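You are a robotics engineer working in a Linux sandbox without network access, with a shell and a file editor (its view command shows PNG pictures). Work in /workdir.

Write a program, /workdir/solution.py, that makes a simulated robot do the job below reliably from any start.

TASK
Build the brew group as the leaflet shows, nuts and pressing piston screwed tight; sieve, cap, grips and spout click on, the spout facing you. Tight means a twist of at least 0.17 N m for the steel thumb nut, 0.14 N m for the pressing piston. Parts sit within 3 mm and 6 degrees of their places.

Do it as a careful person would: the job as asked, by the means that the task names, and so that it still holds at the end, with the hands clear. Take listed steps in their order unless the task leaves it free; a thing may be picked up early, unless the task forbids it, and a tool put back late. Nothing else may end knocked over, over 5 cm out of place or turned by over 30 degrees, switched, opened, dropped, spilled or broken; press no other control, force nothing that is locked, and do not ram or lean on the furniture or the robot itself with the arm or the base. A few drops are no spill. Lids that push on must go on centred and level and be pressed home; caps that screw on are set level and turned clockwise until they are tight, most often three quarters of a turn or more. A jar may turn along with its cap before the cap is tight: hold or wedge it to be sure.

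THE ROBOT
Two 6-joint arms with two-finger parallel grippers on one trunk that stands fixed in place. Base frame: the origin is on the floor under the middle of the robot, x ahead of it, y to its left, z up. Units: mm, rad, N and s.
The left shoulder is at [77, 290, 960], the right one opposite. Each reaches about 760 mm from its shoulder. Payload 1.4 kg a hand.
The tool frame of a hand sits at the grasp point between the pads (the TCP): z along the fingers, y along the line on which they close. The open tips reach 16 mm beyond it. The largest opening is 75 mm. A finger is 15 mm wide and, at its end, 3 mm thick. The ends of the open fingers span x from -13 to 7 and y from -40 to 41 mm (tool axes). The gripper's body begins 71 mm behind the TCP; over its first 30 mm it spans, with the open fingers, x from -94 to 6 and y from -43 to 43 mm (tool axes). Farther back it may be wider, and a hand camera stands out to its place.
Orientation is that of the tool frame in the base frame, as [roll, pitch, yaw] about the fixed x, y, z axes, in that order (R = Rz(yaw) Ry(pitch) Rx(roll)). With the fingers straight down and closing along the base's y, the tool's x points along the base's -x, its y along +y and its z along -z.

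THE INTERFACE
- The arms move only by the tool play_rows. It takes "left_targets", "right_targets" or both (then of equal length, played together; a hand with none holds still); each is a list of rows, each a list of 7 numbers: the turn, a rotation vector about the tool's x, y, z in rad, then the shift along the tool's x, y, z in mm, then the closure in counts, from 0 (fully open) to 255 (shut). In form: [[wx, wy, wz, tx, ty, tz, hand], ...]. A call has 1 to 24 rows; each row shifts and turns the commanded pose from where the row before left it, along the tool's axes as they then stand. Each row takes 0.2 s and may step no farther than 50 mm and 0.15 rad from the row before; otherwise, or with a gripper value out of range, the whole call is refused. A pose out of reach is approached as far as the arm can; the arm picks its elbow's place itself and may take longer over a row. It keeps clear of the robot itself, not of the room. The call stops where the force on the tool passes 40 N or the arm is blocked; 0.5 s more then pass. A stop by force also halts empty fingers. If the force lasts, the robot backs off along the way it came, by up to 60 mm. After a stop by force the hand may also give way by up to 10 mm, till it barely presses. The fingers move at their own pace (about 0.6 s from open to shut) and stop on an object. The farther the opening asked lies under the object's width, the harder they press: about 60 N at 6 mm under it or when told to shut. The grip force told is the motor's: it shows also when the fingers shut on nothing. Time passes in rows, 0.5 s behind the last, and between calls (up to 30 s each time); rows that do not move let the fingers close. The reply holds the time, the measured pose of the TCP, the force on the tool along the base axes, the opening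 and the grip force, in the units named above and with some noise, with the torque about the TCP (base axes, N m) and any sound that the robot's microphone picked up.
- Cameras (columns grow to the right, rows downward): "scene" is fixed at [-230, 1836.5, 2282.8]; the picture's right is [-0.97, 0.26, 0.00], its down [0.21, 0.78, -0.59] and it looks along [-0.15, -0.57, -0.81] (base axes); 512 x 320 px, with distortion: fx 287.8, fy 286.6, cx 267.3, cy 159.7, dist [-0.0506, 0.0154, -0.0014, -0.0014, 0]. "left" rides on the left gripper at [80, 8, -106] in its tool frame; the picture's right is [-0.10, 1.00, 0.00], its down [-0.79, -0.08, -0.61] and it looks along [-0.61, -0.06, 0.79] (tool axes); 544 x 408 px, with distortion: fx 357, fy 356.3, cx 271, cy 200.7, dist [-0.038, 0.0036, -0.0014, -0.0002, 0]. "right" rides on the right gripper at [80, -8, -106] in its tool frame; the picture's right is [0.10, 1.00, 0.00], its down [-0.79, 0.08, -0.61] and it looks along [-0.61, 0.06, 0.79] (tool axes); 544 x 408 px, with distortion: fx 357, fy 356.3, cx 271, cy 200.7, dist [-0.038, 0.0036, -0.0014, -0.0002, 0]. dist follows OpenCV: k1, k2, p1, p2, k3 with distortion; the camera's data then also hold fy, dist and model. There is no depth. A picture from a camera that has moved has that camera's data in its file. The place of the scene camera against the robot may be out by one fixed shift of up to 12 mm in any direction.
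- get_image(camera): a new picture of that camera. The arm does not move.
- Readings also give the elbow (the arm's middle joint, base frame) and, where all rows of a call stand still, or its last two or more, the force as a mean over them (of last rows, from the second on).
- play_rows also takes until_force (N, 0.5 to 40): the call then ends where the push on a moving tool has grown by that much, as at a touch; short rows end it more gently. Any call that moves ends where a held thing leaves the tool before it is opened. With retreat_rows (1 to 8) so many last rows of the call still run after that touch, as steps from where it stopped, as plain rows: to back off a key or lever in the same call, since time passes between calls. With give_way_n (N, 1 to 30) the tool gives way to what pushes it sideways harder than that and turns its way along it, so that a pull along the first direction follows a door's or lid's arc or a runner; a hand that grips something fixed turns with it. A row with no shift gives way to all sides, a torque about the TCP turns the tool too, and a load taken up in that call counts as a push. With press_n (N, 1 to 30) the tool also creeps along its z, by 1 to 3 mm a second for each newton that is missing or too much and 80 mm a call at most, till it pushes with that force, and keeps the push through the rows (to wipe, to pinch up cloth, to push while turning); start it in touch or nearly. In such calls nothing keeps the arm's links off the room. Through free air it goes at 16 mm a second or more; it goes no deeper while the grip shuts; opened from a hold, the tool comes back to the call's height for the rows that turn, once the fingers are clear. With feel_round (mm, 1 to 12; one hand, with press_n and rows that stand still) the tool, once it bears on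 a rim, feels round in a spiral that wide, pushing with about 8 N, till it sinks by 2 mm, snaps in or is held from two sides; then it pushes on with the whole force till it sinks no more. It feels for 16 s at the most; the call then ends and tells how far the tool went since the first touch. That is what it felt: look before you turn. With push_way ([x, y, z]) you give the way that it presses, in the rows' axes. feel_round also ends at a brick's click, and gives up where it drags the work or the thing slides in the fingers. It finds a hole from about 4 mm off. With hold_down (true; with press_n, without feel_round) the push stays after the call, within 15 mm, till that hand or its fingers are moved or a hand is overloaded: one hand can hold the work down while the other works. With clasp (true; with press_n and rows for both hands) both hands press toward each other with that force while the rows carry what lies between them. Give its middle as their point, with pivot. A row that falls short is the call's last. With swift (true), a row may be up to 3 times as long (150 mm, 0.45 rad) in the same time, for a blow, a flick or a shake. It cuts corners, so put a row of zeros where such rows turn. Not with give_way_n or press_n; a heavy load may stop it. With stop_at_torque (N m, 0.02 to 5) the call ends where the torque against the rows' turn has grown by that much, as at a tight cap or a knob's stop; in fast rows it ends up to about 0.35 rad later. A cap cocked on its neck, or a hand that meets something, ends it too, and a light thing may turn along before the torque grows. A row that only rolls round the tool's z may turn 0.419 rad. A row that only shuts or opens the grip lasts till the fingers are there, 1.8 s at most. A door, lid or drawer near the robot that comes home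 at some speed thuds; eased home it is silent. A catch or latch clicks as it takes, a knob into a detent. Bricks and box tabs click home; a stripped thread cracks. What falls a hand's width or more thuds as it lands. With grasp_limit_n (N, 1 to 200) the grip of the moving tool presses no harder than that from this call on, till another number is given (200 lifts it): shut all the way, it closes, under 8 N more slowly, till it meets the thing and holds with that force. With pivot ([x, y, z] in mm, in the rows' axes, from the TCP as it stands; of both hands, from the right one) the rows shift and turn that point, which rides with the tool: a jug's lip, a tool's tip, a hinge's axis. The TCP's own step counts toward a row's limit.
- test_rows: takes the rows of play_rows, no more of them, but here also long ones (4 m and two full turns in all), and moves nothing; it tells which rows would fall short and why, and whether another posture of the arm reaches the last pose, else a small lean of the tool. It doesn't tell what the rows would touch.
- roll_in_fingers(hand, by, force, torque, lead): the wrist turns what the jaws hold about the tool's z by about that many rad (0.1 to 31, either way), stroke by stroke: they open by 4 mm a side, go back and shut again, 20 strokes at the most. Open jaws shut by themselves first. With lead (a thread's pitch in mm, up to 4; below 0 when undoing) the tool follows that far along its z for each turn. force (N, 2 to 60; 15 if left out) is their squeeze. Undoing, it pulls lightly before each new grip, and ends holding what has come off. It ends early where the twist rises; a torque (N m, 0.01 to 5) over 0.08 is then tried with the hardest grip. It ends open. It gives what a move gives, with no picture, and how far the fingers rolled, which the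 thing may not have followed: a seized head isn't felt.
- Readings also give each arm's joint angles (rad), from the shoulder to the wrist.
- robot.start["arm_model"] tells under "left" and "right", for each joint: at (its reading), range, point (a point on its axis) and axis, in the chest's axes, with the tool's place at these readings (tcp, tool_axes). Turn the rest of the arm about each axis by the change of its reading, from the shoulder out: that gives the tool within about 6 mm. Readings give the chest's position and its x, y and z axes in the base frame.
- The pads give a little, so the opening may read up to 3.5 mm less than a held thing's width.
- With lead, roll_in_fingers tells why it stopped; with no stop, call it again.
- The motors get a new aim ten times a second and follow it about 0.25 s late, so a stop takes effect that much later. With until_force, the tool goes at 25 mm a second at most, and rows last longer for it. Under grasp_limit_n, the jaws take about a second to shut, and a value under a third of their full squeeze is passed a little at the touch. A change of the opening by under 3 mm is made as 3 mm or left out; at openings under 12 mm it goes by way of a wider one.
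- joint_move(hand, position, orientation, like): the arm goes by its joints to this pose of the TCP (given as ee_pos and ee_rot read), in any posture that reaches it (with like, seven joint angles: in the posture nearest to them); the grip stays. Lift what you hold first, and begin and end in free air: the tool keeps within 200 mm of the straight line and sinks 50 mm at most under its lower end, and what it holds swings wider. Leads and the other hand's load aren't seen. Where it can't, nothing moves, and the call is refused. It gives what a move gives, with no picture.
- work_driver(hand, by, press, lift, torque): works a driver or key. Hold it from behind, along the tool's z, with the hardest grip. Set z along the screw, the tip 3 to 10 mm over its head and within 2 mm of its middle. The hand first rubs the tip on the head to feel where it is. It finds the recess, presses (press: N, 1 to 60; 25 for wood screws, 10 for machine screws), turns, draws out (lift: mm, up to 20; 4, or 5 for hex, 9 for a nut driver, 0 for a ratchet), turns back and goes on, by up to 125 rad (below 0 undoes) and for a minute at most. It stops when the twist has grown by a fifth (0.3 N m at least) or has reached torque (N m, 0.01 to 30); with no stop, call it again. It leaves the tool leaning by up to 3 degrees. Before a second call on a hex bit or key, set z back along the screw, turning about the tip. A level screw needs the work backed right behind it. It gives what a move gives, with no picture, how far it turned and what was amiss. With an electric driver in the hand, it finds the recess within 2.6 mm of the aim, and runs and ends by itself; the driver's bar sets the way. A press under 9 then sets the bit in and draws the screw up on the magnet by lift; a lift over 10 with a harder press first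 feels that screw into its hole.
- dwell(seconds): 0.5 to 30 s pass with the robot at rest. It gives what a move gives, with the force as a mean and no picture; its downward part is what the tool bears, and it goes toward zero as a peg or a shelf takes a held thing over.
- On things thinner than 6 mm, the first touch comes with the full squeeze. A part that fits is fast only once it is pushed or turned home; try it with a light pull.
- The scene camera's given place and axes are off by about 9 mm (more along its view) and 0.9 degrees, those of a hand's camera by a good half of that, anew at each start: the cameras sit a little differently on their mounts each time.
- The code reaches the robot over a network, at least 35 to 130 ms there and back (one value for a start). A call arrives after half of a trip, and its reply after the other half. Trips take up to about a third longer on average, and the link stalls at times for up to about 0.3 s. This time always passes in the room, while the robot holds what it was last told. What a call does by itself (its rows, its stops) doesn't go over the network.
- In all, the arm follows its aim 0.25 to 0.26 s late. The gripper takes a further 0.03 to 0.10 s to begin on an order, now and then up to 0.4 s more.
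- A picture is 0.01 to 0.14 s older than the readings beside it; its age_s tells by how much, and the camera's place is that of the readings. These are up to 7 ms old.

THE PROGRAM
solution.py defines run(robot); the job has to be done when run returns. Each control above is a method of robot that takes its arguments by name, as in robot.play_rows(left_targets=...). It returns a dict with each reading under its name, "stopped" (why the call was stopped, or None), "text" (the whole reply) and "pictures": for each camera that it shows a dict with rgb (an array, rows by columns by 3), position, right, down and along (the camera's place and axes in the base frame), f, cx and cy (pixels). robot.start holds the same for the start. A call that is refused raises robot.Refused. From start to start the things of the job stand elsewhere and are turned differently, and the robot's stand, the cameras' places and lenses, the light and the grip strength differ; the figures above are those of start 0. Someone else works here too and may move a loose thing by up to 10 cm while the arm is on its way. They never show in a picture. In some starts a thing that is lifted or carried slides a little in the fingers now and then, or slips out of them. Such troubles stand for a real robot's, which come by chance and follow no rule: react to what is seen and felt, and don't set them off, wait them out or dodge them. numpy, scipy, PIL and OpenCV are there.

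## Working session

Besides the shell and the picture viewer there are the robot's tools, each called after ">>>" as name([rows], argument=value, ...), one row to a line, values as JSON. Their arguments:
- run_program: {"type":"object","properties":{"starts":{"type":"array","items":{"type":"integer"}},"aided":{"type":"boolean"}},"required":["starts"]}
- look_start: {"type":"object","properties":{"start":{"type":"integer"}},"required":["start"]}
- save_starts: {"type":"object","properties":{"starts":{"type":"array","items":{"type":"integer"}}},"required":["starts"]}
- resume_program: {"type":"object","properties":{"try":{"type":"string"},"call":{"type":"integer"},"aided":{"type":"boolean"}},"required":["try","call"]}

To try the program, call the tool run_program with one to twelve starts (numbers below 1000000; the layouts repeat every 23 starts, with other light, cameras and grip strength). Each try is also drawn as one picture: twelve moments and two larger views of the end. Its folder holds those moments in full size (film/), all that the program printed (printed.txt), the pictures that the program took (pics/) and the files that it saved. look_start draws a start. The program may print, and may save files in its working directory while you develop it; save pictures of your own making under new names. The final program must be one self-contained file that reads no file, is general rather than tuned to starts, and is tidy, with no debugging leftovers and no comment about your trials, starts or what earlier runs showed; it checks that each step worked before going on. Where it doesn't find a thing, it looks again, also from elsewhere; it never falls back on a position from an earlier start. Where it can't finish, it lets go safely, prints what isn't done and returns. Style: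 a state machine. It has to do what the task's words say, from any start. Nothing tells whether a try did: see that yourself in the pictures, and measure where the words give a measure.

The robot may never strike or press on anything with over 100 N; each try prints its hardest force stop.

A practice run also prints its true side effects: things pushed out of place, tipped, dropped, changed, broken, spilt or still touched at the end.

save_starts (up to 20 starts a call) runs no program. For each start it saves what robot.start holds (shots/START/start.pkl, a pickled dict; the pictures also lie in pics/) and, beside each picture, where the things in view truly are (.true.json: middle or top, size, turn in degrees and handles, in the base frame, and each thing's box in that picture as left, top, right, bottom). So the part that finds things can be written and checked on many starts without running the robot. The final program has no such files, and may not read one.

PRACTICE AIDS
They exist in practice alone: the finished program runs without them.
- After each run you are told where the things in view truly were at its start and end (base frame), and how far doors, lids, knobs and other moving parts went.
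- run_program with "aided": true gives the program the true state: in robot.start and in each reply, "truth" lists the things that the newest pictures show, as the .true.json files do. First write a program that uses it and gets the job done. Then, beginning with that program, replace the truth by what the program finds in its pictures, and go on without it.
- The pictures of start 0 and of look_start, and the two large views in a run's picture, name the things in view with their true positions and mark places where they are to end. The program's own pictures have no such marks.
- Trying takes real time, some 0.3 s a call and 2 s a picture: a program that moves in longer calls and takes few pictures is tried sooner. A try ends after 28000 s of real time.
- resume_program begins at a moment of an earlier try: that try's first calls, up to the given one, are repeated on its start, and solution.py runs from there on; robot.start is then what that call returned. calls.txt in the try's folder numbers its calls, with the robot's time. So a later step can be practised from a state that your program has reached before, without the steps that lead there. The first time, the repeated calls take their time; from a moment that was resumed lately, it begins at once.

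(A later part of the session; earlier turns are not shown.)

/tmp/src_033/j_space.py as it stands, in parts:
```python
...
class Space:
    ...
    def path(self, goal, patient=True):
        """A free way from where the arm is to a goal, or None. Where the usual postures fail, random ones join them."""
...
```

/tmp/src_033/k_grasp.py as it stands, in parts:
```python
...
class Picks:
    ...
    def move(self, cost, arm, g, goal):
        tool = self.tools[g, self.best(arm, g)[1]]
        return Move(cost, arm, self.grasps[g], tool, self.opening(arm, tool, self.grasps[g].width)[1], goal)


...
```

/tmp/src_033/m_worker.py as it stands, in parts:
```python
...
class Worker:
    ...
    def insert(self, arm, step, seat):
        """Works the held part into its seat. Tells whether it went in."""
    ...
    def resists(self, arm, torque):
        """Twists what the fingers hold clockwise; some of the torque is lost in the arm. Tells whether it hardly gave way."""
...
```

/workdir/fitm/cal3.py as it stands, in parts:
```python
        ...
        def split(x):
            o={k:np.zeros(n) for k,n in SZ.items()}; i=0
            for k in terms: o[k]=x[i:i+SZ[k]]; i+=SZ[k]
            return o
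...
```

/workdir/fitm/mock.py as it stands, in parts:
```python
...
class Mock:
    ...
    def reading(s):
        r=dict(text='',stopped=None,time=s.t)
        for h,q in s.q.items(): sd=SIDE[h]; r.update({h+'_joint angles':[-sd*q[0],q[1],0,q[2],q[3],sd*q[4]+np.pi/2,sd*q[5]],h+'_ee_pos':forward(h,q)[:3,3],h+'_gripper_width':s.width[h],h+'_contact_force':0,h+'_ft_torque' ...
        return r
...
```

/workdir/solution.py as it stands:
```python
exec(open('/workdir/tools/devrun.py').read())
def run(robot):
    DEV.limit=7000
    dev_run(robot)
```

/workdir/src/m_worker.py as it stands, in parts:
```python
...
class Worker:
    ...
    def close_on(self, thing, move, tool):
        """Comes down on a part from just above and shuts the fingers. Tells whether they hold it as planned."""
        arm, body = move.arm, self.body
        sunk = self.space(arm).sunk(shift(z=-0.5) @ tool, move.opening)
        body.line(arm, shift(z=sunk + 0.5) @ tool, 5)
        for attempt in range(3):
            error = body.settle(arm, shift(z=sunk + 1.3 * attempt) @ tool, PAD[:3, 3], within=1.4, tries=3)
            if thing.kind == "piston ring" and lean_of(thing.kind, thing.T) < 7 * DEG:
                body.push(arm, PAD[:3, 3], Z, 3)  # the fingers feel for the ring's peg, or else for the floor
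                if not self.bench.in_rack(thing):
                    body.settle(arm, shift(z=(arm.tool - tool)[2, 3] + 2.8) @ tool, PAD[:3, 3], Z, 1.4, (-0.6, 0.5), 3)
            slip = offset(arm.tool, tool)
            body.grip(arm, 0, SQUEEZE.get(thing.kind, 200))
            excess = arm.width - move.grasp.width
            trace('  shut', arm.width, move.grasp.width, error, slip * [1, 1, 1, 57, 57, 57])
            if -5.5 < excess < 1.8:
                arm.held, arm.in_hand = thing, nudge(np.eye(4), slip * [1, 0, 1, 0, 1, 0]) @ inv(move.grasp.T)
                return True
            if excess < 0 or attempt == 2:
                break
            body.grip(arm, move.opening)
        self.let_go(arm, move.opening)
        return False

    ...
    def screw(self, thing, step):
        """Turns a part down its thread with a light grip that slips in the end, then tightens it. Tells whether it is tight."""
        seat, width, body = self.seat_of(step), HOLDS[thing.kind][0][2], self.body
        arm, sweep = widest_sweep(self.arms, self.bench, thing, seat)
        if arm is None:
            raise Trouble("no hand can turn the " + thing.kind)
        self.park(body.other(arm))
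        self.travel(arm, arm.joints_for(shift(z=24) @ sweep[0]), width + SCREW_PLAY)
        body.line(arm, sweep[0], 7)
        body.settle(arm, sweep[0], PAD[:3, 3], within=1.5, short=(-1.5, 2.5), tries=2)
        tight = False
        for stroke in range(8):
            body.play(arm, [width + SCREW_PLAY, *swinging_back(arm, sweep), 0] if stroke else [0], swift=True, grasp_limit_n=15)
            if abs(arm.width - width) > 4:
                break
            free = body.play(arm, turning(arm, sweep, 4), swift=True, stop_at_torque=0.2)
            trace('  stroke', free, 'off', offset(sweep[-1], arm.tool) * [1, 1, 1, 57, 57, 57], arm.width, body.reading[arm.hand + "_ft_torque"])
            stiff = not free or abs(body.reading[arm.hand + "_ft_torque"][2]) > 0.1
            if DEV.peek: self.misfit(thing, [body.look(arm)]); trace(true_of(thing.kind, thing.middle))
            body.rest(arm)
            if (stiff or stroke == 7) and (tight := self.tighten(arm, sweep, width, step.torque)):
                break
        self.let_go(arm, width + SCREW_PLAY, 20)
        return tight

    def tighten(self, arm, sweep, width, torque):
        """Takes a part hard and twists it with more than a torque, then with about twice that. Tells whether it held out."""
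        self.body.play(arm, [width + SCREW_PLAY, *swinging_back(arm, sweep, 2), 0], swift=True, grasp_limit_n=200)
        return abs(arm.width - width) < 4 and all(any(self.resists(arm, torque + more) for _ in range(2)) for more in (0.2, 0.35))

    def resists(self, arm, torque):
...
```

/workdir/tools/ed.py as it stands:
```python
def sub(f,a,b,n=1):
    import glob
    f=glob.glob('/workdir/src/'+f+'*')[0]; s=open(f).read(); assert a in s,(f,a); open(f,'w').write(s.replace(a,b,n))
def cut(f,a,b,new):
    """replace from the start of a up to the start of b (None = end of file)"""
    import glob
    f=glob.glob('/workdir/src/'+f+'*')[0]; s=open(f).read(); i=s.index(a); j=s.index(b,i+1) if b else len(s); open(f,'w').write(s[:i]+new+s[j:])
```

View /workdir/runs/033_start40/film.png

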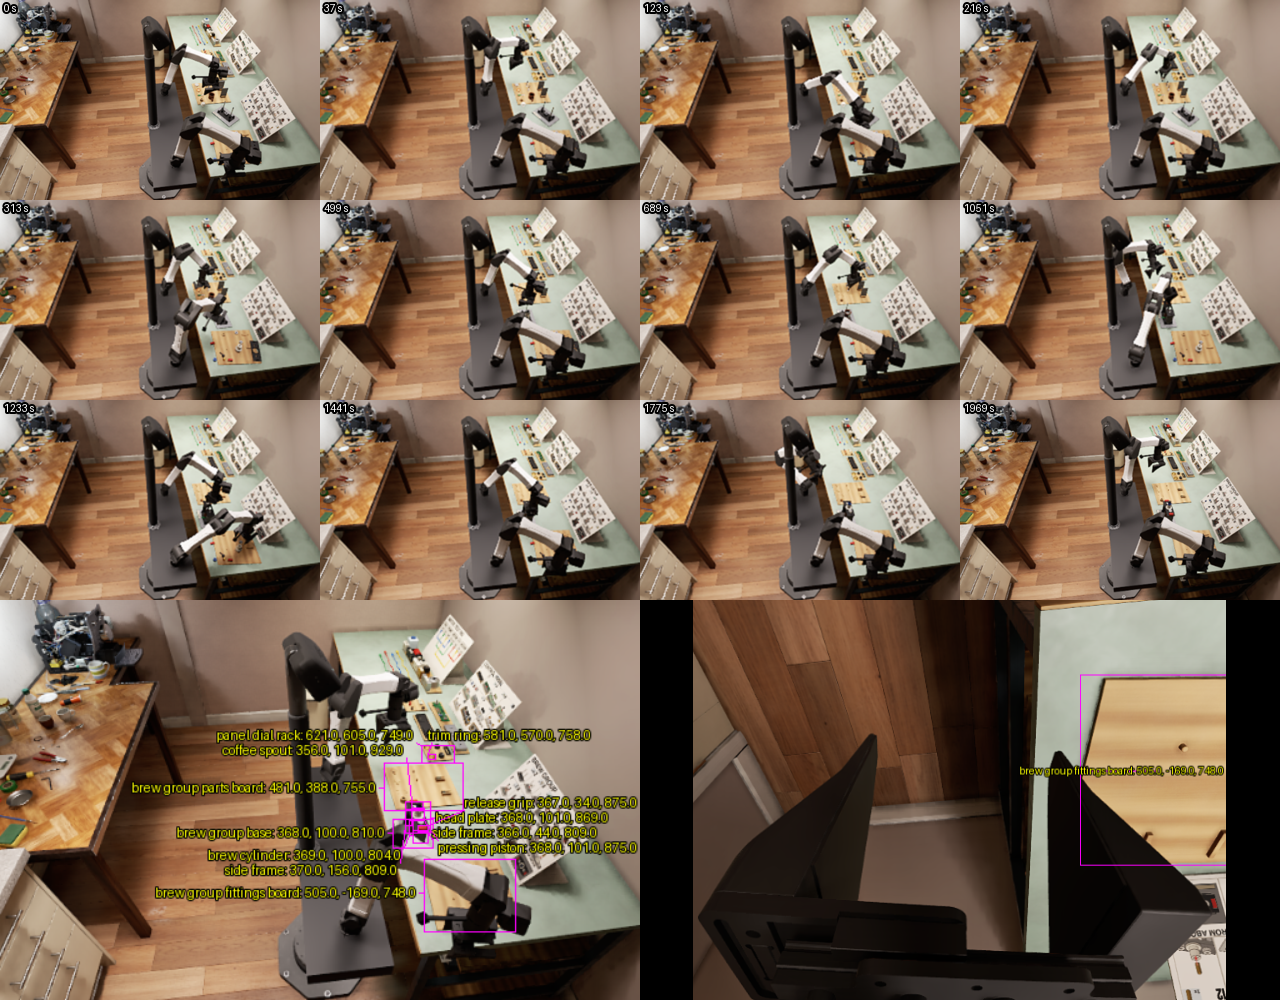

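```bash
cd /workdir; cat > tools/ends.py <<'E'
import sys,glob,cv2,numpy as np
ims=[]
for d in sorted(glob.glob('/workdir/runs/%s_*'%sys.argv[1])):
    fs=sorted(glob.glob(d+'/pics/*_[lr]*.png'),key=lambda f:int(f.split('/')[-1].split('_')[0]))[-2:]
    for f in fs:
        im=cv2.imread(f)[::-1,::-1][70:408,120:420]; im=(255*(im/255.)**.7).astype(np.uint8); cv2.putText(im,d.split('start')[-1],(5,18),0,.6,(0,255,255),2); ims.append(im)
while len(ims)%6: ims.append(ims[0]*0)
cv2.imwrite('/workdir/pics/a.png',np.vstack([np.hstack(ims[i:i+6]) for i in range(0,len(ims),6)]))
E
python3 tools/ends.py 033; awk '$1>=842 && $1<=945' runs/033_start38/out.txt | cut -c1-200 | grep -v "!"; awk '$1>=436 && $1<=480' runs/033_start24/out.txt | cut -c1-160| grep -v "!"
```

```text
 842   misfit pressing piston 0.67 [-0.1, -0.0, 0.5, 0.1, -1.1, -0.1] 
 842 == done pressing piston cpu 225 wall 4243 pics 145 t 1929 rss 276
 842 == choose plunger cpu 226 wall 4243 pics 145 t 1929 rss 276
 842 == fetch plunger cpu 226 wall 4243 pics 145 t 1929 rss 276
 847   found plunger 0.77 [627.0, -140.0, 762.0] yaw 4 lean 1 no truth
 847   plan seat 1.7 right pick31 put30 w12+20 [0. 0. 0.]
 851   take plunger right 0.8 [-0.3, -0.7, -1.1]
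 853      settle 3.3 -3.0 [1] [0.0, -7.5, 0.0, 15.3, 8.0, 0.0]
 854      settle 3.5 -5.2 [1] [0.0, -10.2, 0.0, 8.1, 17.4, 0.0]
 855      settle 2.0 -4.9 [1] [0.0, -9.2, 0.0, 5.2, 9.2, 0.0]
 856      settle 1.8 -5.7 [1] [0.0, -10.9, 0.0, 7.1, 5.3, 0.0]
 857   shut 10.5 11.8 1.8 [-2.9, 1.5, -4.7, 2.4, -1.7, -0.6]
 858 == present plunger cpu 227 wall 4289 pics 148 t 1968 rss 276
 863   scores [0.62, 0.0, 0.65, 0.0, 0.56, 0.6, 0.65, 0.0, 0.75, 0.7, 0.7, 0.6, 0.51, 0.63, 0.58] hand [0.1, 2.1, 1.6, 1.3, -0.1, 0.0] shift [[-0.04, 0.53, 0.94], [0.41, -0.57, 0.4]] 
 863 == insert plunger cpu 229 wall 4309 pics 150 t 1977 rss 276
 863      settle 7.2 5.7 [1] [0.0, 16.4, 0.0, -0.9, 37.0, 0.0]
 864      settle 5.3 0.45 [1] [0.0, 3.2, 0.0, 0.9, 27.3, 0.0]
 866      settle 1.4 3.5 [1] [0.0, 7.7, 0.0, 0.2, -7.0, 0.0]
 867      settle 5.3 2.0 [1] [0.0, 6.3, 0.0, -19.5, -6.1, 0.0]
 869      settle 3.1 3.1 [1] [0.0, 8.0, 0.0, -10.9, -6.2, 0.0]
 870      settle 1.6 4.0 [1] [0.0, 8.9, 0.0, -2.0, -7.8, 0.0]
 871      settle 1.1 4.2 [1] [0.0, 9.1, 0.0, 3.6, -3.7, 0.0]
 872      settle 0.65 4.3 [1] [0.0, 9.6, 0.0, 2.1, -2.1, 0.0]
 872   over 0.65 [-0.0, 0.0] [-0.6, -1.0, 4.3, 0.2, 0.3, 0.2]
 873   peck [0.3, -0.5, -3.2, 0.9, -0.5, 0.2]
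 874   slid [-0.1, -0.5, 8.8, -0.8, 0.5, 0.0]
 875   push 4 1 [-0.3, -0.2, 10.0, -1.0, 0.5, -0.0]
 876   push 9 2.5 [0.6, -0.8, 8.2, -0.9, 0.2, 0.1]
 878   push 20 3 [0.1, -0.3, 8.2, -0.8, -0.1, -0.1]
 879 == present plunger cpu 229 wall 4397 pics 150 t 2011 rss 276
 883   scores [0.73, 0.0, 0.67, 0.0, 0.0, 0.0, 0.0, 0.0, 0.0, 0.67, 0.76, 0.53, 0.53, 0.62, 0.52] hand [0.03, -0.64, -0.13, -0.55, -0.01, -0.01] shift [[-1.1, 0.2, 0.8], [0.4, -0.4, 0.1]] 
 883 == insert plunger cpu 231 wall 4408 pics 152 t 2015 rss 276
 883      settle 1.8 7.2 [1] [0.0, 17.0, 0.0, -5.0, -5.7, 0.0]
 884      settle 0.28 7.5 [1] [0.0, 17.4, 0.0, 1.1, -0.1, 0.0]
 884   over 0.28 [-0.0, 0.0] [-0.9, -0.8, 7.5, -0.5, 0.5, -0.2]
 885   peck [0.2, 0.1, -1.4, 0.3, -0.5, -0.2]
 886   stir [1.0, -1.4, -8.4, 0.8, -0.8, 0.0] 1.5
 887   slid [0.1, -1.0, 8.5, -0.9, 0.5, 0.0]
 888   push 4 1 [0.1, -1.2, 9.6, -0.9, 0.5, -0.1]
 889   push 9 2.5 [0.5, -1.3, 8.1, -0.8, 0.4, 0.0]
 891   push 20 3 [-0.2, -0.5, 8.2, -0.8, 0.1, -0.2]
 892 == present plunger cpu 231 wall 4492 pics 152 t 2046 rss 276
 896   scores [0.62, 0.0, 0.68, 0.0, 0.24, 0.57, 0.67, 0.65, 0.76, 0.63, 0.72, 0.6, 0.51, 0.63, 0.53] hand [0.02, 0.47, 0.12, 0.46, -0.07, -0.0] shift [[0.2, 0.5, 1.9], [0.1, -0.5, 0.5]] 
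 896 == insert plunger cpu 232 wall 4506 pics 154 t 2051 rss 276
 896      settle 2.5 8.5 [1] [0.0, 21.7, 0.0, -9.2, 5.8, 0.0]
 897      settle 1.9 9.3 [1] [0.0, 22.4, 0.0, -6.8, -3.3, 0.0]
 898      settle 0.69 9.5 [1] [0.0, 22.2, 0.0, -1.6, -2.6, 0.0]
 899      settle 0.62 9.6 [1] [0.0, 22.3, 0.0, 1.8, 2.0, 0.0]
 899   over 0.62 [0.0, 0.0] [-1.5, -0.7, 9.6, 0.1, 0.5, 0.1]
 900   peck [0.4, -1.0, -2.1, 0.8, -1.0, 0.2]
 901   stir [0.8, -0.3, -8.5, 1.3, -1.5, 0.2] 1.5
 902   slid [0.0, -0.5, 9.1, -0.7, 0.3, -0.0]
 903   push 4 1 [-0.2, -0.3, 10.3, -0.8, 0.3, -0.1]
 904   push 9 2.5 [0.4, -0.5, 8.7, -0.7, 0.1, -0.0]
 906   push 20 3 [-0.1, -0.0, 8.8, -0.8, 0.0, -0.2]
 907 == recover plunger cpu 233 wall 4608 pics 154 t 2084 rss 276
 911   found base 0.52 [387.0, -5.0, 810.0] yaw -91 lean 0 no truth
 916 == choose plunger cpu 236 wall 4651 pics 155 t 2107 rss 276
 916 == fetch plunger cpu 236 wall 4652 pics 155 t 2107 rss 276
 920   found plunger 0.83 [421.0, -260.0, 764.0] yaw 91 lean 1 no truth
 920   plan seat 1.1 right pick11 put10 w12+20 [0. 0. 0.]
 922   take plunger right 0.81 [0.14, 0.09, -0.46]
 924      settle 0.92 1.6 [1] [0.0, 4.6, 0.0, -4.0, -1.2, 0.0]
 925      settle 1.0 0.26 [1] [0.0, 0.7, 0.0, -4.4, -1.9, 0.0]
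 926   shut 10.5 11.8 1.0 [-0.93, -0.28, 0.44, -0.13, -0.11, 0.16]
 927 == present plunger cpu 238 wall 4684 pics 158 t 2128 rss 276
 932   scores [0.68, 0.0, 0.65, 0.0, 0.56, 0.59, 0.57, 0.0, 0.71, 0.66, 0.65, 0.59, 0.51, 0.64, 0.63] hand [-0.28, 0.09, 0.27, 0.64, 0.6, 0.0] shift [[-0.2, 0.2, 1.1], [0.5, -1.1, 0.2]] 
 932 == insert plunger cpu 239 wall 4705 pics 160 t 2136 rss 276
 932      settle 3.0 5.2 [1] [0.0, 12.0, 0.0, -6.4, 11.9, 0.0]
 933      settle 0.98 4.9 [1] [0.0, 11.5, 0.0, 3.2, -2.1, 0.0]
 934      settle 2.5 4.8 [1] [0.0, 11.1, 0.0, 9.0, -0.4, 0.0]
 935      settle 1.4 4.5 [1] [0.0, 10.6, 0.0, -4.9, -0.4, 0.0]
 936      settle 0.94 4.8 [1] [0.0, 11.2, 0.0, -3.3, -0.5, 0.0]
 937      settle 2.4 4.9 [1] [0.0, 11.3, 0.0, 8.6, 0.7, 0.0]
 938      settle 0.57 4.8 [1] [0.0, 11.1, 0.0, -2.0, 0.5, 0.0]
 938   over 0.57 [0.0, -0.0] [-0.1, -0.0, 4.8, 0.8, 0.3, 0.2]
 939   peck [0.5, 0.3, -0.9, 1.4, -0.2, 0.2]
 940   stir [0.0, 0.3, -11.3, 2.2, -0.4, 0.1] 1.5
 941   slid [0.22, -0.03, 0.22, 0.09, 0.02, -0.15]
 941 == release plunger cpu 240 wall 4762 pics 160 t 2155 rss 276
 943 == check plunger cpu 240 wall 4770 pics 160 t 2158 rss 276
 945   misfit plunger 0.69 [-0.05, 0.32, -0.06, 0.62, 0.12, 0.01] 
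 945 == done plunger cpu 241 wall 4774 pics 162 t 2158 rss 276
 945 == choose cap cpu 241 wall 4774 pics 162 t 2158 rss 276
 945 == fetch cap cpu 242 wall 4774 pics 162 t 2158 rss 276
 436   misfit side frame 0.71 [0.17, 0.04, -0.64, -0.36, -0.08, -0.1] 
 436 == done side frame cpu 136 wall 1784 pics 98 t 1022 rss 278
 436 == choose head plate cpu 136 wall 1785 pics 98 t 1022 rss 278
 436 == fetch head plate cpu 136 wall 1785 pics 98 t 1022 rss 278
 440   found head plate 0.61 [625.0, -250.0, 758.0] yaw 78 lean 16 no truth
 440   plan seat 4.7 right pick35 put50 w62+13 [0. 0. 0.]
 443   take head plate right 0.6 [1.6, 0.0, -0.1]
 445      settle 0.53 3.1 [1] [0.0, 5.2, 0.0, 2.0, 2.5, 0.0]
 446      settle 1.5 2.0 [1] [0.0, 2.9, 0.0, 1.6, 8.4, 0.0]
 447      settle 1.7 2.0 [1] [0.0, 2.8, 0.0, 1.9, 9.6, 0.0]
 448      settle 2.1 2.0 [1] [0.0, 2.6, 0.0, 2.3, 12.3, 0.0]
 449   shut 55.8 62 2.1 [2.4, 1.7, 0.6, -0.1, 0.2, -0.4]
 451 == fetch head plate cpu 140 wall 1838 pics 101 t 1056 rss 278
 455   found head plate 0.66 [628.0, -252.0, 757.0] yaw 78 lean 15 no truth
 455   plan seat 4.7 right pick36 put50 w62+13 [0. 0. 0.]
 457   take head plate right 0.6 [-0.71, -0.33, 0.42]
 459      settle 0.91 3.3 [1] [0.0, 6.3, 0.0, -3.1, 3.5, 0.0]
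 460      settle 1.2 3.3 [1] [0.0, 6.1, 0.0, -2.7, 5.9, 0.0]
 461      settle 1.3 3.1 [1] [0.0, 5.6, 0.0, -2.8, 6.3, 0.0]
 462      settle 1.2 3.0 [1] [0.0, 5.7, 0.0, -3.1, 5.2, 0.0]
 463   shut 55.8 62 1.2 [2.3, 0.8, 2.0, -0.1, 0.1, -0.2]
 465 == fetch head plate cpu 143 wall 1880 pics 104 t 1081 rss 278
 469   found head plate 0.63 [628.0, -255.0, 757.0] yaw 78 lean 15 no truth
 469   plan seat 5.7 right pick36 put50 w62+13 [0. 0. 0.]
 471   take head plate right 0.57 [-1.0, -0.4, 0.5]
 473      settle 1.3 0.76 [1] [0.0, 2.0, 0.0, -4.9, 4.1, 0.0]
 474   shut 55.8 62 1.3 [0.0, 1.0, 0.8, -0.1, 0.1, -0.1]
 476 == fetch head plate cpu 146 wall 1912 pics 107 t 1100 rss 278
 480   found head plate 0.64 [625.0, -258.0, 757.0] yaw 76 lean 13 no truth
 480   plan seat 5.2 right pick28 put40 w60+15 [0. 0. 0.]
```

View /workdir/pics/a.png

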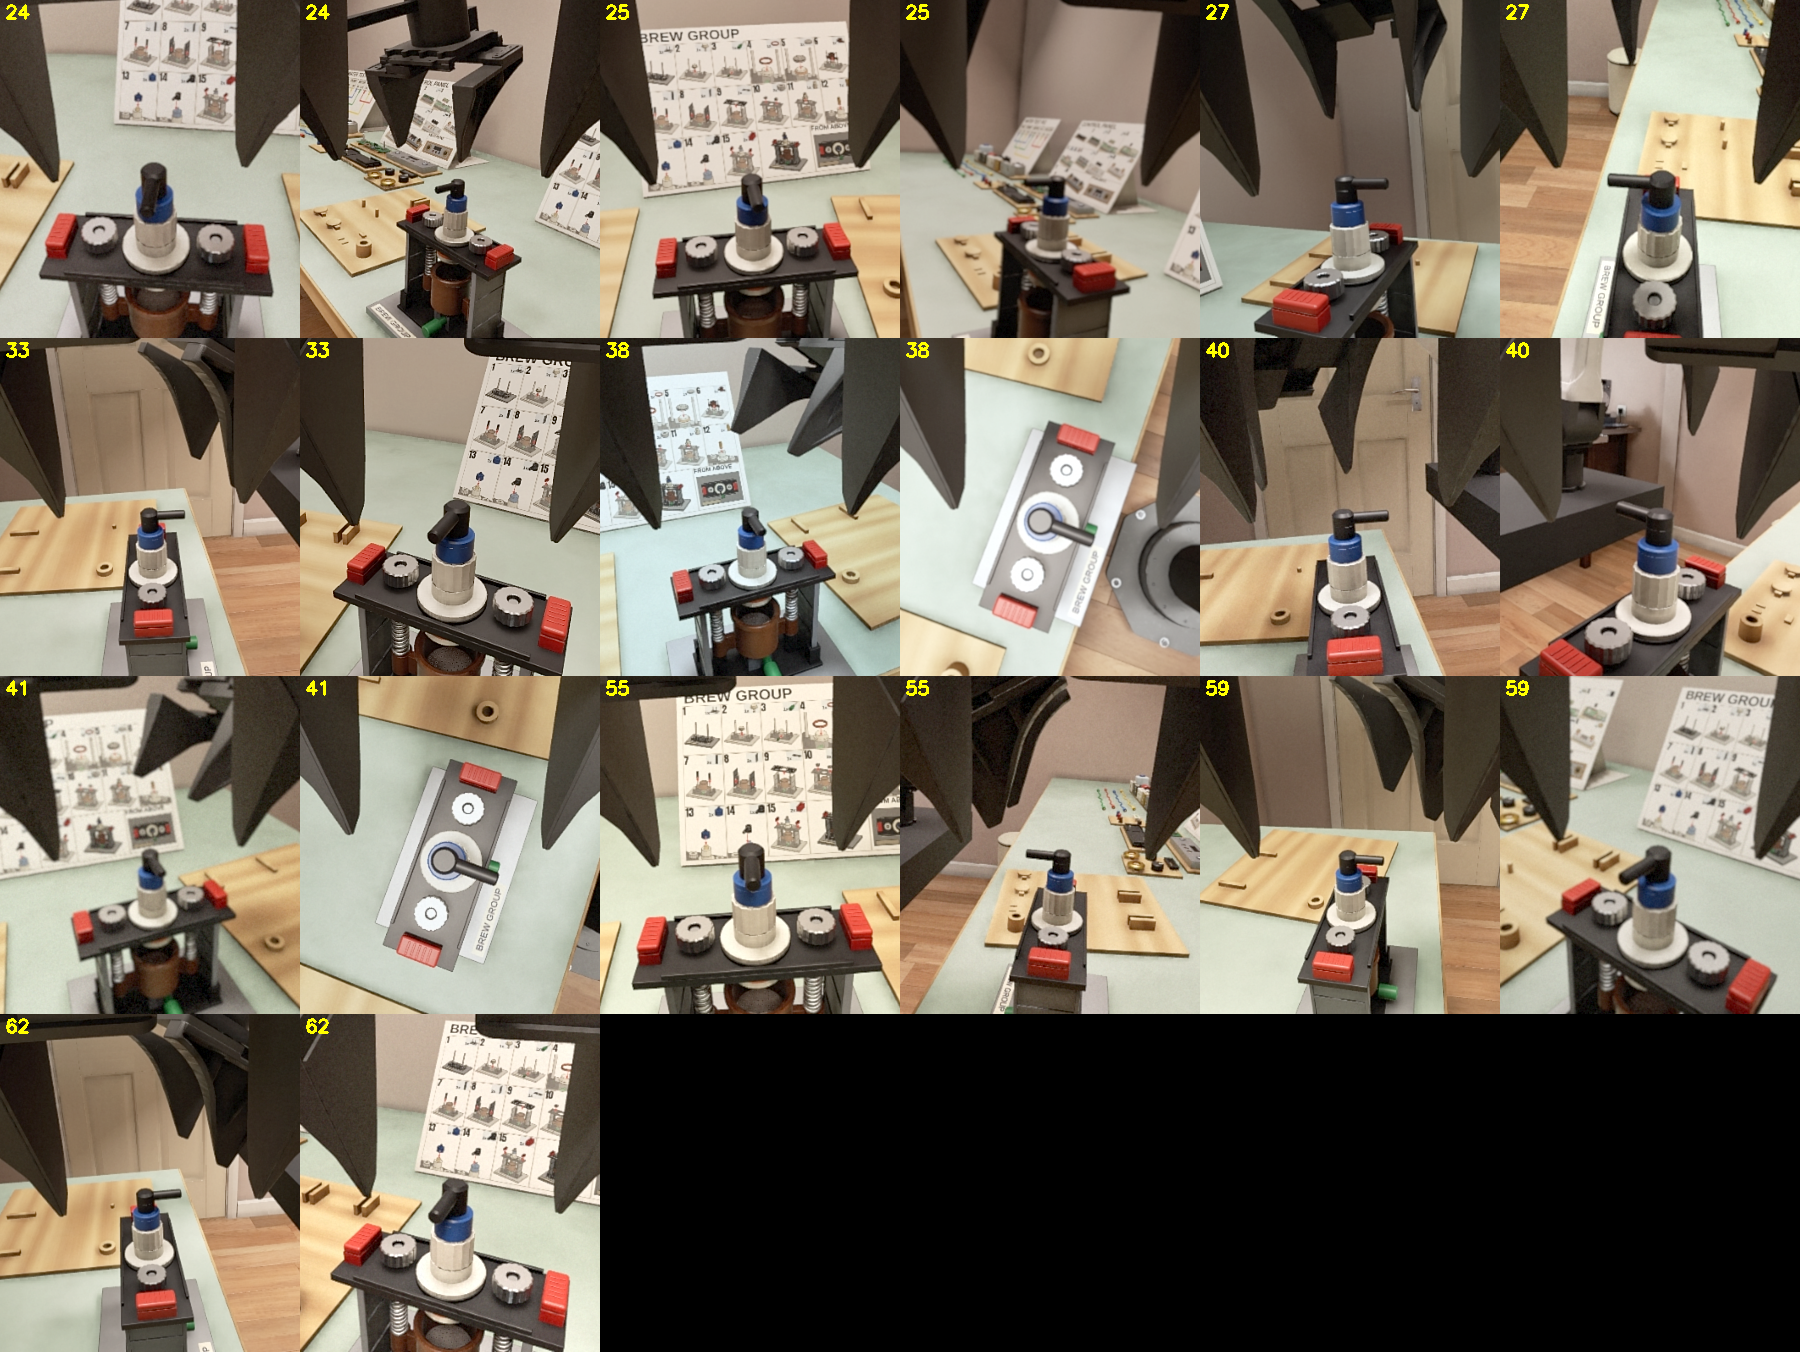

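```bash
cd /workdir; sed -n 1,60p src/k_grasp.py; for d in runs/033_*; do echo -n "$d: "; grep "tighten" $d/out.txt | python3 -c "
import sys,re
o=[]
for l in sys.stdin:
    m=re.match(r'\s*(\d+)\s+tighten (\S+) \[.*?\] \[(.*?)\]',l); o.append('%s/%s'%(m[2],m[3].split(', ')[2]))
print(*o)"; grep -ci "click" $d/out.txt; done; grep -h "shut" runs/03[013]*/out.txt | awk '{d=$3-$4; if (d<=-5.5||d>=1.8) print $3"/"$4}' | sort -t/ -k2 -n | tr '\n' ' '
```

```text
# ---------------------------------------------------------------- grasps

HOLDS = {  # where the fingers may close on a part: point, direction, width, how far the tips reach past, and a cost
    "ejector piston": [((0, 0, 41.5), X, 29.5, 3.5, 0), ((0, 0, 31.6), X, 37.6, 6, 0.3)],
    "locking pin": [((0, 0, 53), X, 13.9, 2, 0), ((0, 0, 50), X, 13.9, -0.5, 0.4), ((0, 0, 30.1), Z, 60.2, 3, 2),
                    ((0, 0, 31), X, 8.8, 2, 2)],
    "piston ring": [((s * 16.6, 0, 5), X, 5.8, 0.9, 0) for s in (1, -1)] + [((-17.4, 0, 3), Z, 6, 1.5, 2)],
    "sieve": [((0, 0, 4), X, 37.8, 3.5, 0), ((0, 0, 4), X, 37.8, 2, 0.5)],
    "cylinder": [((0, 0, 41), Y, 52, 7, 0), ((0, 0, 26), Y, 47.1, 6, 0.7)]
    + [((0, 0, 41), unit(X + s * Y), 52, 5, 2.5) for s in (0, 0.45, -0.45)]
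    + [((0, 0, 24), unit(X + s * Y), 47.1, 5, 2.5) for s in (1, -1)],
    "spring": [((0, 0, 50), X, 13.4, 6, 0), ((0, 0, 42), X, 13.4, 4, 0.5)],
    "side frame": [((0, 0, 94), Y, 51.8, 10, 0.3), ((0, 0, 80), Y, 51.8, 1.5, 1)] + [((0, y, 96), X, 5.8, 4, 0) for y in (-19, 19)],
    "head plate": [((x, 0, 6.5), Y, 57.5, 4, abs(x) / 40) for x in (0, -25, 25, -50, 50)]
    + [((s * 45.8, 0, 5.5), X, 60.4, 1.5, 1.8) for s in (1, -1)] + [((s * 45, 0, 7), X, 62, 2, 3) for s in (1, -1)],
    "thumb nut": [((0, 0, 10), X, 24.6, 4, 0)],
    "pressing piston": [((0, 0, 52), X, 27.8, 7, 0), ((0, 0, 27.7), X, 46, 6, 1.5)],
    "plunger": [((0, 0, 26), X, 11.8, 4, 0), ((0, 0, 22), X, 11.8, 3, 0.5), ((0, 0, 15), Z, 30, 3, 2)],
    "cap": [((0, 0, 8), X, 23.9, 5, 0)],
    "spout": [((0, 0, 10), X, 15.8, 6, 0), ((0, -12, 14.1), Y, 39.8, 2.5, 1)],
    "grip": [((0, 0, 7.3), Y, 30, 4, 0), ((0, 0, 7.3), X, 14, 4, 0.3), ((0, 0, 7.3), Z, 14.6, 4, 0.5)],
}
NO_WAY = 12  # the cost of a pose from which a part cannot go straight to its seat
Grasp = collections.namedtuple("Grasp", "T width cost")
Move = collections.namedtuple("Move", "cost arm grasp pick opening goal")


@functools.cache
def grasps(kind):
    """The tool poses, in a part's frame, that hold it with nothing but the pads touching."""
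    found, tilts = [], np.arange(-180, 180, 6 if kind == "locking pin" else 10) * DEG
    for point, axis, width, depth, cost in HOLDS[kind]:
        down = X if axis[2] else -Z
        for sign, tilt in itertools.product((1, -1) if kind in NOT_ROUND or axis[2] else (1,), tilts):
            T = pose(point, np.c_[np.cross(sign * axis, down), sign * axis, down]) @ turn(Y, tilt) @ shift(0.2 * depth - 1, 0, depth - TIP)
            cloud = apply(inv(T), SOLIDS[kind].cloud)
            margin = np.where(abs(cloud[:, 1]) > width / 2 + 1.2, 1.8, -0.4)
            fingers = min((FINGERS["left", s].distance(cloud - s * width / 2 * Y) - margin).min() for s in (1, -1))
            if fingers > 0 and cloud[cloud[:, 0] < 110, 2].min() > -56:
                found.append(Grasp(T, width, cost))
    return found


def alike(kind, T):
    """All the poses in which a part lies just as it does at T."""
    if kind not in NOT_ROUND:
        T = T @ turn(Z, np.arctan2(T[2, 1], T[2, 0]) + np.pi / 2)
    poses = T @ symmetries(kind)
    if kind in EITHER_WAY_UP:
        poses = np.concatenate([poses, poses @ shift(z=2 * SOLIDS[kind].middle[2]) @ turn(X, np.pi)])
    return poses


def steady_rests(kind, now):
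    """The rests to lay a part down in, none worse than its present one, each in the ways that differ to the fingers."""
    found = []
    for rest in rests(kind):
        rolls = kind not in NOT_ROUND and abs(rest[2, 2]) < 0.99
        steady = sum(falls_back(kind, rest, turn(axis, 7 * DEG) @ rest) for axis in (X, Y, -X, -Y)) >= 3
        if (steady or rolls) and lean_of(kind, rest) < lean_of(kind, now) + 20 * DEG:
runs/033_start24: -28.1/0.03 -22.0/0.02 -19.0/0.05 -24.0/0.07 -7.1/0.18 -11.0/0.3 -19.0/0.04 -20.1/0.07 -7.1/0.24 -8.9/0.28 -21.8/0.1 -20.0/0.03 -6.9/0.25 -2.0/0.43
0
runs/033_start25: -26.0/0.08 -28.0/0.03 -11.1/0.18 -14.9/0.24 -20.0/0.23 -9.1/0.25 -12.0/0.32 -6.9/0.33 -28.1/0.08 -25.9/0.06 -26.0/0.08 -23.0/0.08 -9.0/0.24 -18.1/0.33 -14.0/0.27 -15.9/0.18 -7.1/0.23 -19.0/0.32 -14.1/0.32 -9.0/0.28 -10.1/0.33 -7.0/0.17 -11.9/0.29
0
runs/033_start27: -24.9/0.02 -28.1/0.0 -15.1/0.13 -13.9/0.18 -8.1/0.22 -10.9/0.23 -26.1/0.04 -29.0/0.03 -7.0/0.2 -14.1/0.31 -12.9/0.33 -8.9/0.17 -9.0/0.3 -7.0/0.25 -12.1/0.25 -10.0/0.28
0
runs/033_start33: -30.1/0.02 -28.0/0.1 -26.0/0.07 -25.1/0.06 -12.0/0.21 -19.9/0.28 -20.9/0.3 -8.9/0.2 -10.9/0.31 -25.0/0.07 -22.0/0.05 -17.0/0.07 -19.0/0.08 -9.1/0.25 -8.9/0.3 -5.1/0.19 -3.1/0.36
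0
runs/033_start38: -24.1/0.09 -25.0/0.06 -20.1/0.12 -13.9/0.15 -9.2/0.24 -10.0/0.3 -20.9/0.04 -24.0/0.04 -7.1/0.26 -8.9/0.32 -7.0/0.28 -16.1/0.25 -14.0/0.26 -7.0/0.17 -3.9/0.41
0
runs/033_start40: -19.0/0.05 -21.0/0.07 -7.0/0.2 -9.0/0.32 -23.9/0.08 -21.1/0.01 -7.0/0.22 -7.9/0.32 -6.9/0.19 -8.0/0.28
0
runs/033_start41: -21.1/0.04 -23.0/0.03 -8.0/0.17 -21.0/0.2 -18.9/0.22 -7.0/0.2 -14.0/0.25 -14.0/0.41 -11.0/0.18 -17.0/0.26 -15.9/0.31 -9.0/0.2 -12.0/0.27 -27.9/0.07 -26.1/0.02 -8.9/0.26 -10.0/0.33 -11.1/0.04 -21.0/0.05 -26.0/0.03 -5.0/0.24 -2.0/0.42
0
runs/033_start55: -24.8/0.06 -28.1/0.06 -7.0/0.25 -12.1/0.31 -10.9/0.34 -24.2/0.01 -22.8/0.06 -9.0/0.26 -8.1/0.32 -7.0/0.23 -10.1/0.28
0
runs/033_start59: -25.9/0.05 -23.0/0.05 -21.0/0.1 -17.0/0.13 -7.1/0.21 -10.9/0.29 -22.9/0.05 -21.1/0.03 -7.0/0.23 -7.0/0.31 -7.0/0.25 -9.0/0.34
0
runs/033_start62: -26.0/0.07 -24.9/0.05 -21.1/0.07 -21.0/0.1 -7.1/0.18 -9.0/0.34 -21.0/0.04 -21.0/0.05 -7.0/0.19 -9.0/0.34 -7.1/0.25 -2.0/0.47
0
19.2/13.9 19.4/13.9 19.5/13.9 19.5/13.9 0.0/30 13.8/30 14.0/30 32.0/30 32.0/30 32.2/30 55.8/62 55.8/62 55.8/62 
```

```bash
cd /workdir; for a in "25 927 1060" "27 851 1010"; do set -- $a; echo "--- $1"; awk -v lo=$2 -v hi=$3 '$1>=lo && $1<=hi || /Trouble/' runs/033_start$1/out.txt | grep -v "!\|settle\|over \|peck" | sed 's/scores \[.*, \([0-9.]*\)\] hand/score \1 hand/; s/shift .*//; s/cpu .*//; s/no truth//' | cut -c1-130; done
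```

```text
--- 25
 927   misfit spout 0.54 [0.8, -0.5, -0.3, 0.4, -3.8, 0.6] 
 927 == done spout 
 927 == choose grip 
 927 == fetch grip 
 931   found grip 0.69 [426.0, -272.0, 755.0] yaw 136 lean 0 
 931   plan seat 2.3 right pick30 put30 w30+20 [0. 0. 0.]
 934   take grip right 0.8 [-0.25, -0.07, 0.33]
 939   shut 29.4 30 1.2 [0.3, 0.5, 1.2, -0.2, -0.2, 0.0]
 940 == present grip 
 946   score 0.58 hand [1.1, 0.1, -0.9, 0.2, -7.5, 0.3] 
Trouble: the grip sits too far askew in the fingers.
 950   found base 0.44 [374.0, 81.0, 810.0] yaw -88 lean 0 
 955 == choose grip 
 955 == fetch grip 
 959   found grip 0.49 [508.0, -28.0, 747.0] yaw 31 lean 0 
 959   plan seat 2.2 right pick30 put30 w30+20 [0. 0. 0.]
 961   take grip right 0.54 [-0.6, -1.5, 0.4]
 967   shut 28.9 30 1.1 [6.0, -1.1, 7.7, -0.1, 0.5, 0.0]
 968 == present grip 
 973   score 0.5 hand [0.46, -0.31, 0.46, -0.64, -0.44, -0.42] 
 973 == insert grip 
 975   stir [-0.7, -1.2, -4.9, -1.5, -1.3, -0.2] 1.5
 976   push 11.0 1.5 [-0.6, -1.5, 0.5, -1.7, -1.4, -0.2]
 977   push 22 0 [-0.8, -1.5, -0.9, -1.9, -1.6, -0.2]
 977 == release grip 
 979 == check grip 
 981   misfit grip 0.48 [-0.2, -0.0, 0.8, 0.1, 1.4, 0.0] 
 981 == done grip 
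 981 == choose grip 
 981 == fetch grip 
 986   found grip 0.7 [466.0, -307.0, 755.0] yaw 109 lean 0 
 986   plan seat 1.1 right pick10 put10 w30+20 [0. 0. 0.]
 989   take grip right 0.74 [-0.3, 0.2, 1.2]
 994   shut 29.4 30 1.4 [-0.8, -1.3, 1.0, 0.2, 0.1, 0.2]
 995 == present grip 
1001   score 0.44 hand [-0.7, 0.0, -0.7, 0.2, 2.2, 0.5] 
1004   score 0.47 hand [-0.32, -0.03, 0.42, 0.04, -0.65, 0.36] 
1004 == insert grip 
1010   stir [-0.2, -1.8, 2.0, -0.8, 0.7, 0.6] 1.5
1019   stir [0.1, -0.0, 1.6, -0.4, 0.8, 0.7] 1.8
1025   stir [1.3, -0.2, 1.9, -0.4, 0.5, 0.7] 2.2
1031   stir [-1.1, -0.3, 1.7, -0.3, 1.1, 0.6] 2.5
1036   stir [-1.7, 0.1, -4.4, 0.6, 1.4, 0.4] 2.7
1037   push 11.0 1.5 [-0.9, 1.6, 1.3, 1.0, 1.8, 0.6]
1038   push 22 0 [-0.5, 1.3, 0.1, 1.2, 1.8, 0.7]
1038 == release grip 
1040 == check grip 
1042   anew grip 0.46 [1.1, -0.4, -3.0, -0.5, 9.7, -1.0]
1042   misfit grip 0.46 [0.9, 0.2, 0.5, -1.0, -8.4, -0.4] 
1046   misfit grip 0.51 [0.4, 0.3, 0.5, -0.9, -2.8, 0.4] 
1046 == done grip 
1046 == choose  
1046 == face  
1050   misfit spout 0.4 [1.0, -0.1, -0.6, -0.2, -1.3, 1.0] 
1050 == face  
1054   misfit spout 0.67 [0.3, -0.0, -0.7, 0.1, -0.7, 1.5] 
1054 == finish  
--- 27
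 851   misfit spout 0.64 [-0.34, -0.2, -0.24, 0.57, -0.46, -0.56] 
 851 == done spout 
 851 == choose grip 
 851 == fetch grip 
 855   found grip 0.75 [364.0, -201.0, 755.0] yaw 10 lean 0 
 855   plan seat 2.2 right pick30 put30 w30+20 [0. 0. 0.]
 858   take grip right 0.86 [0.51, 0.39, -0.08]
 864   shut 29.4 30 0.85 [2.3, -0.2, 0.2, 0.1, 0.5, 0.1]
 865 == present grip 
 870   score 0.55 hand [0.3, -0.0, 1.1, -0.1, 0.1, -0.0] 
 870 == insert grip 
 875   stir [-2.8, 2.8, 1.3, 0.7, 0.1, -0.1] 1.5
 882   stir [-1.3, 2.6, 1.2, 0.7, 0.4, -0.2] 1.4
 889   stir [-2.6, 1.9, 1.4, 0.6, 0.9, 0.0] 1.5
 893   stir [-2.6, 2.1, 1.2, 0.3, 1.2, 0.0] 1.5
 902   stir [-2.1, 1.3, 1.4, 0.6, 0.9, 0.0] 1.5
 903   push 11.0 1.5 [-2.0, 1.3, 7.2, 0.3, 0.9, -0.1]
 904   push 22 0 [-2.5, 0.8, 7.1, 0.1, 1.0, -0.1]
 906   push 30.8 2 [-1.9, 1.8, 7.5, -0.3, 0.8, -0.5]
 907 == present grip 
 911   anew grip 0.63 [6.0, -0.1, 0.5, 0.2, -20.1, 0.1]
 911   score 0.62 hand [1.8, 0.3, -4.9, 0.3, 18.8, -0.4] 
Trouble: the grip sits too far askew in the fingers.
 916   found base 0.51 [372.0, 74.0, 810.0] yaw -89 lean 0 
 922 == choose grip 
 922 == fetch grip 
 926   found grip 0.79 [430.0, -284.0, 755.0] yaw 179 lean 2 
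 926   plan seat 2.2 right pick28 put30 w30+20 [0. 0. 0.]
 928   take grip right 0.85 [0.88, 0.62, 0.19]
 934   shut 29.4 30 1.9 [4.4, 0.3, 0.8, -0.2, 0.9, 0.2]
 935 == present grip 
 941   score 0.56 hand [0.6, -0.1, -0.1, -0.2, 2.1, -0.2] 
 941 == insert grip 
 946   stir [-0.7, 1.4, 1.6, -0.1, 1.9, -0.0] 1.5
 952   stir [-2.6, 0.2, 1.8, -0.0, 2.1, 0.2] 1.8
 958   stir [-1.8, -1.2, -4.7, -0.4, 1.3, 0.3] 2.0
 959   push 11.0 1.5 [-2.2, -1.8, 1.0, -0.6, 1.2, 0.4]
 960   push 22 0 [-1.7, -1.6, -0.3, -0.9, 0.9, 0.3]
 960 == release grip 
 962 == check grip 
 964   misfit grip 0.56 [-0.2, -0.3, 1.1, 0.1, -0.7, 0.9] 
 964 == done grip 
 964 == choose grip 
 964 == fetch grip 
 968   found grip 0.57 [472.0, 541.0, 746.0] yaw 101 lean 177 
 968   plan bench 8.7 left pick12 put50 w30+20 [ 370. -278.  761.]
 973   take grip left 0.59 [-0.36, -0.14, -0.62]
 979   shut 29.4 30 1.5 [-2.4, -0.4, 4.8, 0.4, 0.0, 0.5]
 980 == lay_down grip 
 985 == fetch grip 
 991   found grip 0.76 [381.0, -287.0, 755.0] yaw 30 lean 90 
 991   plan bench 2.0 right pick30 put30 w30+20 [ 372. -280.  752.]
 993   take grip right 0.83 [0.52, -0.61, -0.81]
 999   shut 29.4 30 0.73 [2.9, -1.5, 1.7, 0.3, 0.8, -0.3]
1000 == lay_down grip 
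1004 == fetch grip 
1008   found grip 0.75 [370.0, -280.0, 755.0] yaw 138 lean 0 
1008   plan seat 1.0 right pick10 put10 w30+20 [0. 0. 0.]
1010   take grip right 0.79 [0.95, -0.18, 0.02]
```

```bash
cd /workdir; python3 - <<'E'
import sys; sys.path.insert(0,'tools')
from ed import *
sub('m_','if -5.5 < excess < 1.8:','if -max(5.5, move.grasp.width / 8) < excess < 1.8:')
sub('m_','''        return abs(arm.width - width) < 4 and all(any(self.resists(arm, torque + more) for _ in range(2)) for more in (0.2, 0.35))
''','''        tight = abs(arm.width - width) < 4 and all(any(self.resists(arm, torque + more) for _ in range(2)) for more in (0.2, 0.35))
        for more in (0.45, 0.55):
            if tight and self.twist_read(arm) < torque + 0.13:  # the joints' friction is in the reading
                self.resists(arm, torque + more)
        return tight

    def twist_read(self, arm):
        return abs(self.body.reading[arm.hand + "_ft_torque"][2])
''')
sub('m_','stiff = not free or abs(body.reading[arm.hand + "_ft_torque"][2]) > 0.1','stiff = not free or self.twist_read(arm) > 0.1')
E
cat tools/build.py; python3 tools/build.py /tmp/built.py; wc /tmp/built.py; python3 -m pyflakes /tmp/built.py 2>&1 | head; python3 - <<'E'
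import ast,re,collections
src=open('/tmp/built.py').read(); t=ast.parse(src)
for f in ast.walk(t):
    if isinstance(f,ast.FunctionDef):
        st={n.id for n in ast.walk(f) if isinstance(n,ast.Name) and isinstance(n.ctx,ast.Store)}|{a.arg for a in f.args.args}
        ld={n.id for n in ast.walk(f) if isinstance(n,ast.Name) and isinstance(n.ctx,ast.Load)}
        if u:=st-ld-{'_','self'}: print('unused',f.name,f.lineno,u)
words=collections.Counter(re.findall(r'\w+',src))
names=[n.name for n in ast.walk(t) if isinstance(n,(ast.FunctionDef,ast.ClassDef))]+[n.id for s in t.body if isinstance(s,ast.Assign) for n in ast.walk(s.targets[0]) if isinstance(n,ast.Name)]+[n.attr for n in ast.walk(t) if isinstance(n,ast.Attribute) and isinstance(n.ctx,ast.Store)]+[(a.asname or a.name) for n in t.body if isinstance(n,(ast.Import,ast.ImportFrom)) for a in n.names]
print('once',[n for n in names if words[n]<2])
print('maxlen',max(map(len,src.split('\n'))),sum(len(l)>140 for l in src.split('\n')))
E
grep -n -i "trace\|DEV\b\|truth\|open(\|pickle\|start [0-9]\|trial\|earlier run\|debug\|print(" /tmp/built.py | grep -v "traced" | cut -c1-150; sed -n 1,40p /tmp/built.py; tail -8 /tmp/built.py
```

```text
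"""Concatenates src/ into one file and strips the development hooks. usage: build.py [out]"""
import ast, glob, re, sys
src = ''.join(open(f).read() for f in sorted(glob.glob('/workdir/src/*.py')) if 'z_dev' not in f)
lines = src.split('\n'); drop = set()
def is_dev(n):
    return any(isinstance(x, ast.Name) and (re.fullmatch(r'trace(_\w+)?', x.id) or x.id == 'DEV') for x in ast.walk(n))
for n in ast.walk(ast.parse(src)):
    if isinstance(n, ast.Expr) and is_dev(n) or isinstance(n, ast.If) and is_dev(n.test):
        drop |= set(range(n.lineno - 1, n.end_lineno))
out = '\n'.join(l for k, l in enumerate(lines) if k not in drop).rstrip() + '\n\n\ndef run(robot):\n    Job(robot).run()\n'
out = re.sub(r'error = ((?:self\.)?body\.settle\()', r'\1', out)
assert not re.search(r'\btrace[_(]|\bDEV\b|true_in|true_of|open\(', out), re.findall(r'.*(?:\btrace[_(]|\bDEV\b|true_in|true_of|open\().*', out)
ast.parse(out)
open(sys.argv[1] if len(sys.argv) > 1 else '/workdir/solution.py', 'w').write(out); print(len(out.split('\n')), 'lines')
3155 lines
  3154  21194 167866 /tmp/built.py
python3.13: No module named pyflakes
unused edge_likeness 1497 {'shot'}
unused haul 2601 {'attempt'}
once ['wrap', 'best_shift', '__getattr__']
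maxlen 148 5
1529:    trial = Shown(item.solid, [Link(anchor.T), link, *rest])
1530:    alone = [View(view.picture, [Link(chained(view.camera))], [trial] + view.in_front_of(item)) for view in views]
1536:        trial.links[1] = Link(link.prior @ pose(R=rot(vector)))
1537:        score, move = best_move(trial, alone, (RANDOM.uniform(-2, 2, (500, 3)) * spread[:3]) @ (anchor.T @ link.prior)[:3, :3].T)
1538:        starts.append((score, pose(move @ anchor.T[:3, :3]) @ trial.links[1].T))
1540:        trial.links[1] = Link(T, 4 * inv(link.information))
1542:        best = max(best, (mean_likeness(kind, trial, shots, alone), trial.links[1].T), key=first)
2926:                print("Trouble: %s." % trouble)
3150:        print("\n".join(self.faults) or "The brew group is built.")
"""Builds the brew group with two soft arms and their hand cameras.

Every thing has a geometric model that is fitted to the edges in the pictures. The same fits calibrate
the arms, find the loose parts, tell how a part sits in the fingers and check it once it is placed.
Lengths are in mm, angles in rad, poses are 4 x 4 matrices in the robot's base frame.
"""
import collections
import contextlib
import copy
import functools
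import heapq
import itertools
import operator
import re

import cv2
import numpy as np
from scipy.optimize import least_squares, linprog
from scipy.spatial import ConvexHull, cKDTree
from scipy.spatial.transform import Rotation

DEG = np.pi / 180
X, Y, Z = np.eye(3)
RANDOM = np.random.default_rng(0)
inv = np.linalg.inv
first = operator.itemgetter(0)


class Trouble(Exception):
    """A step did not go as planned."""


# ---------------------------------------------------------------- poses

def unit(v):
    v = np.asarray(v, float)
    return v / (np.linalg.norm(v, axis=-1, keepdims=True) + 1e-12)


def wrap(angle, period=2 * np.pi):
                    worker.put_down(self.handling(arm.held).anyhow())
                worker.park(arm)
        self.faults += ["The %s is not fitted." % step.kind for step in self.steps]
        print("\n".join(self.faults) or "The brew group is built.")


def run(robot):
    Job(robot).run()
```

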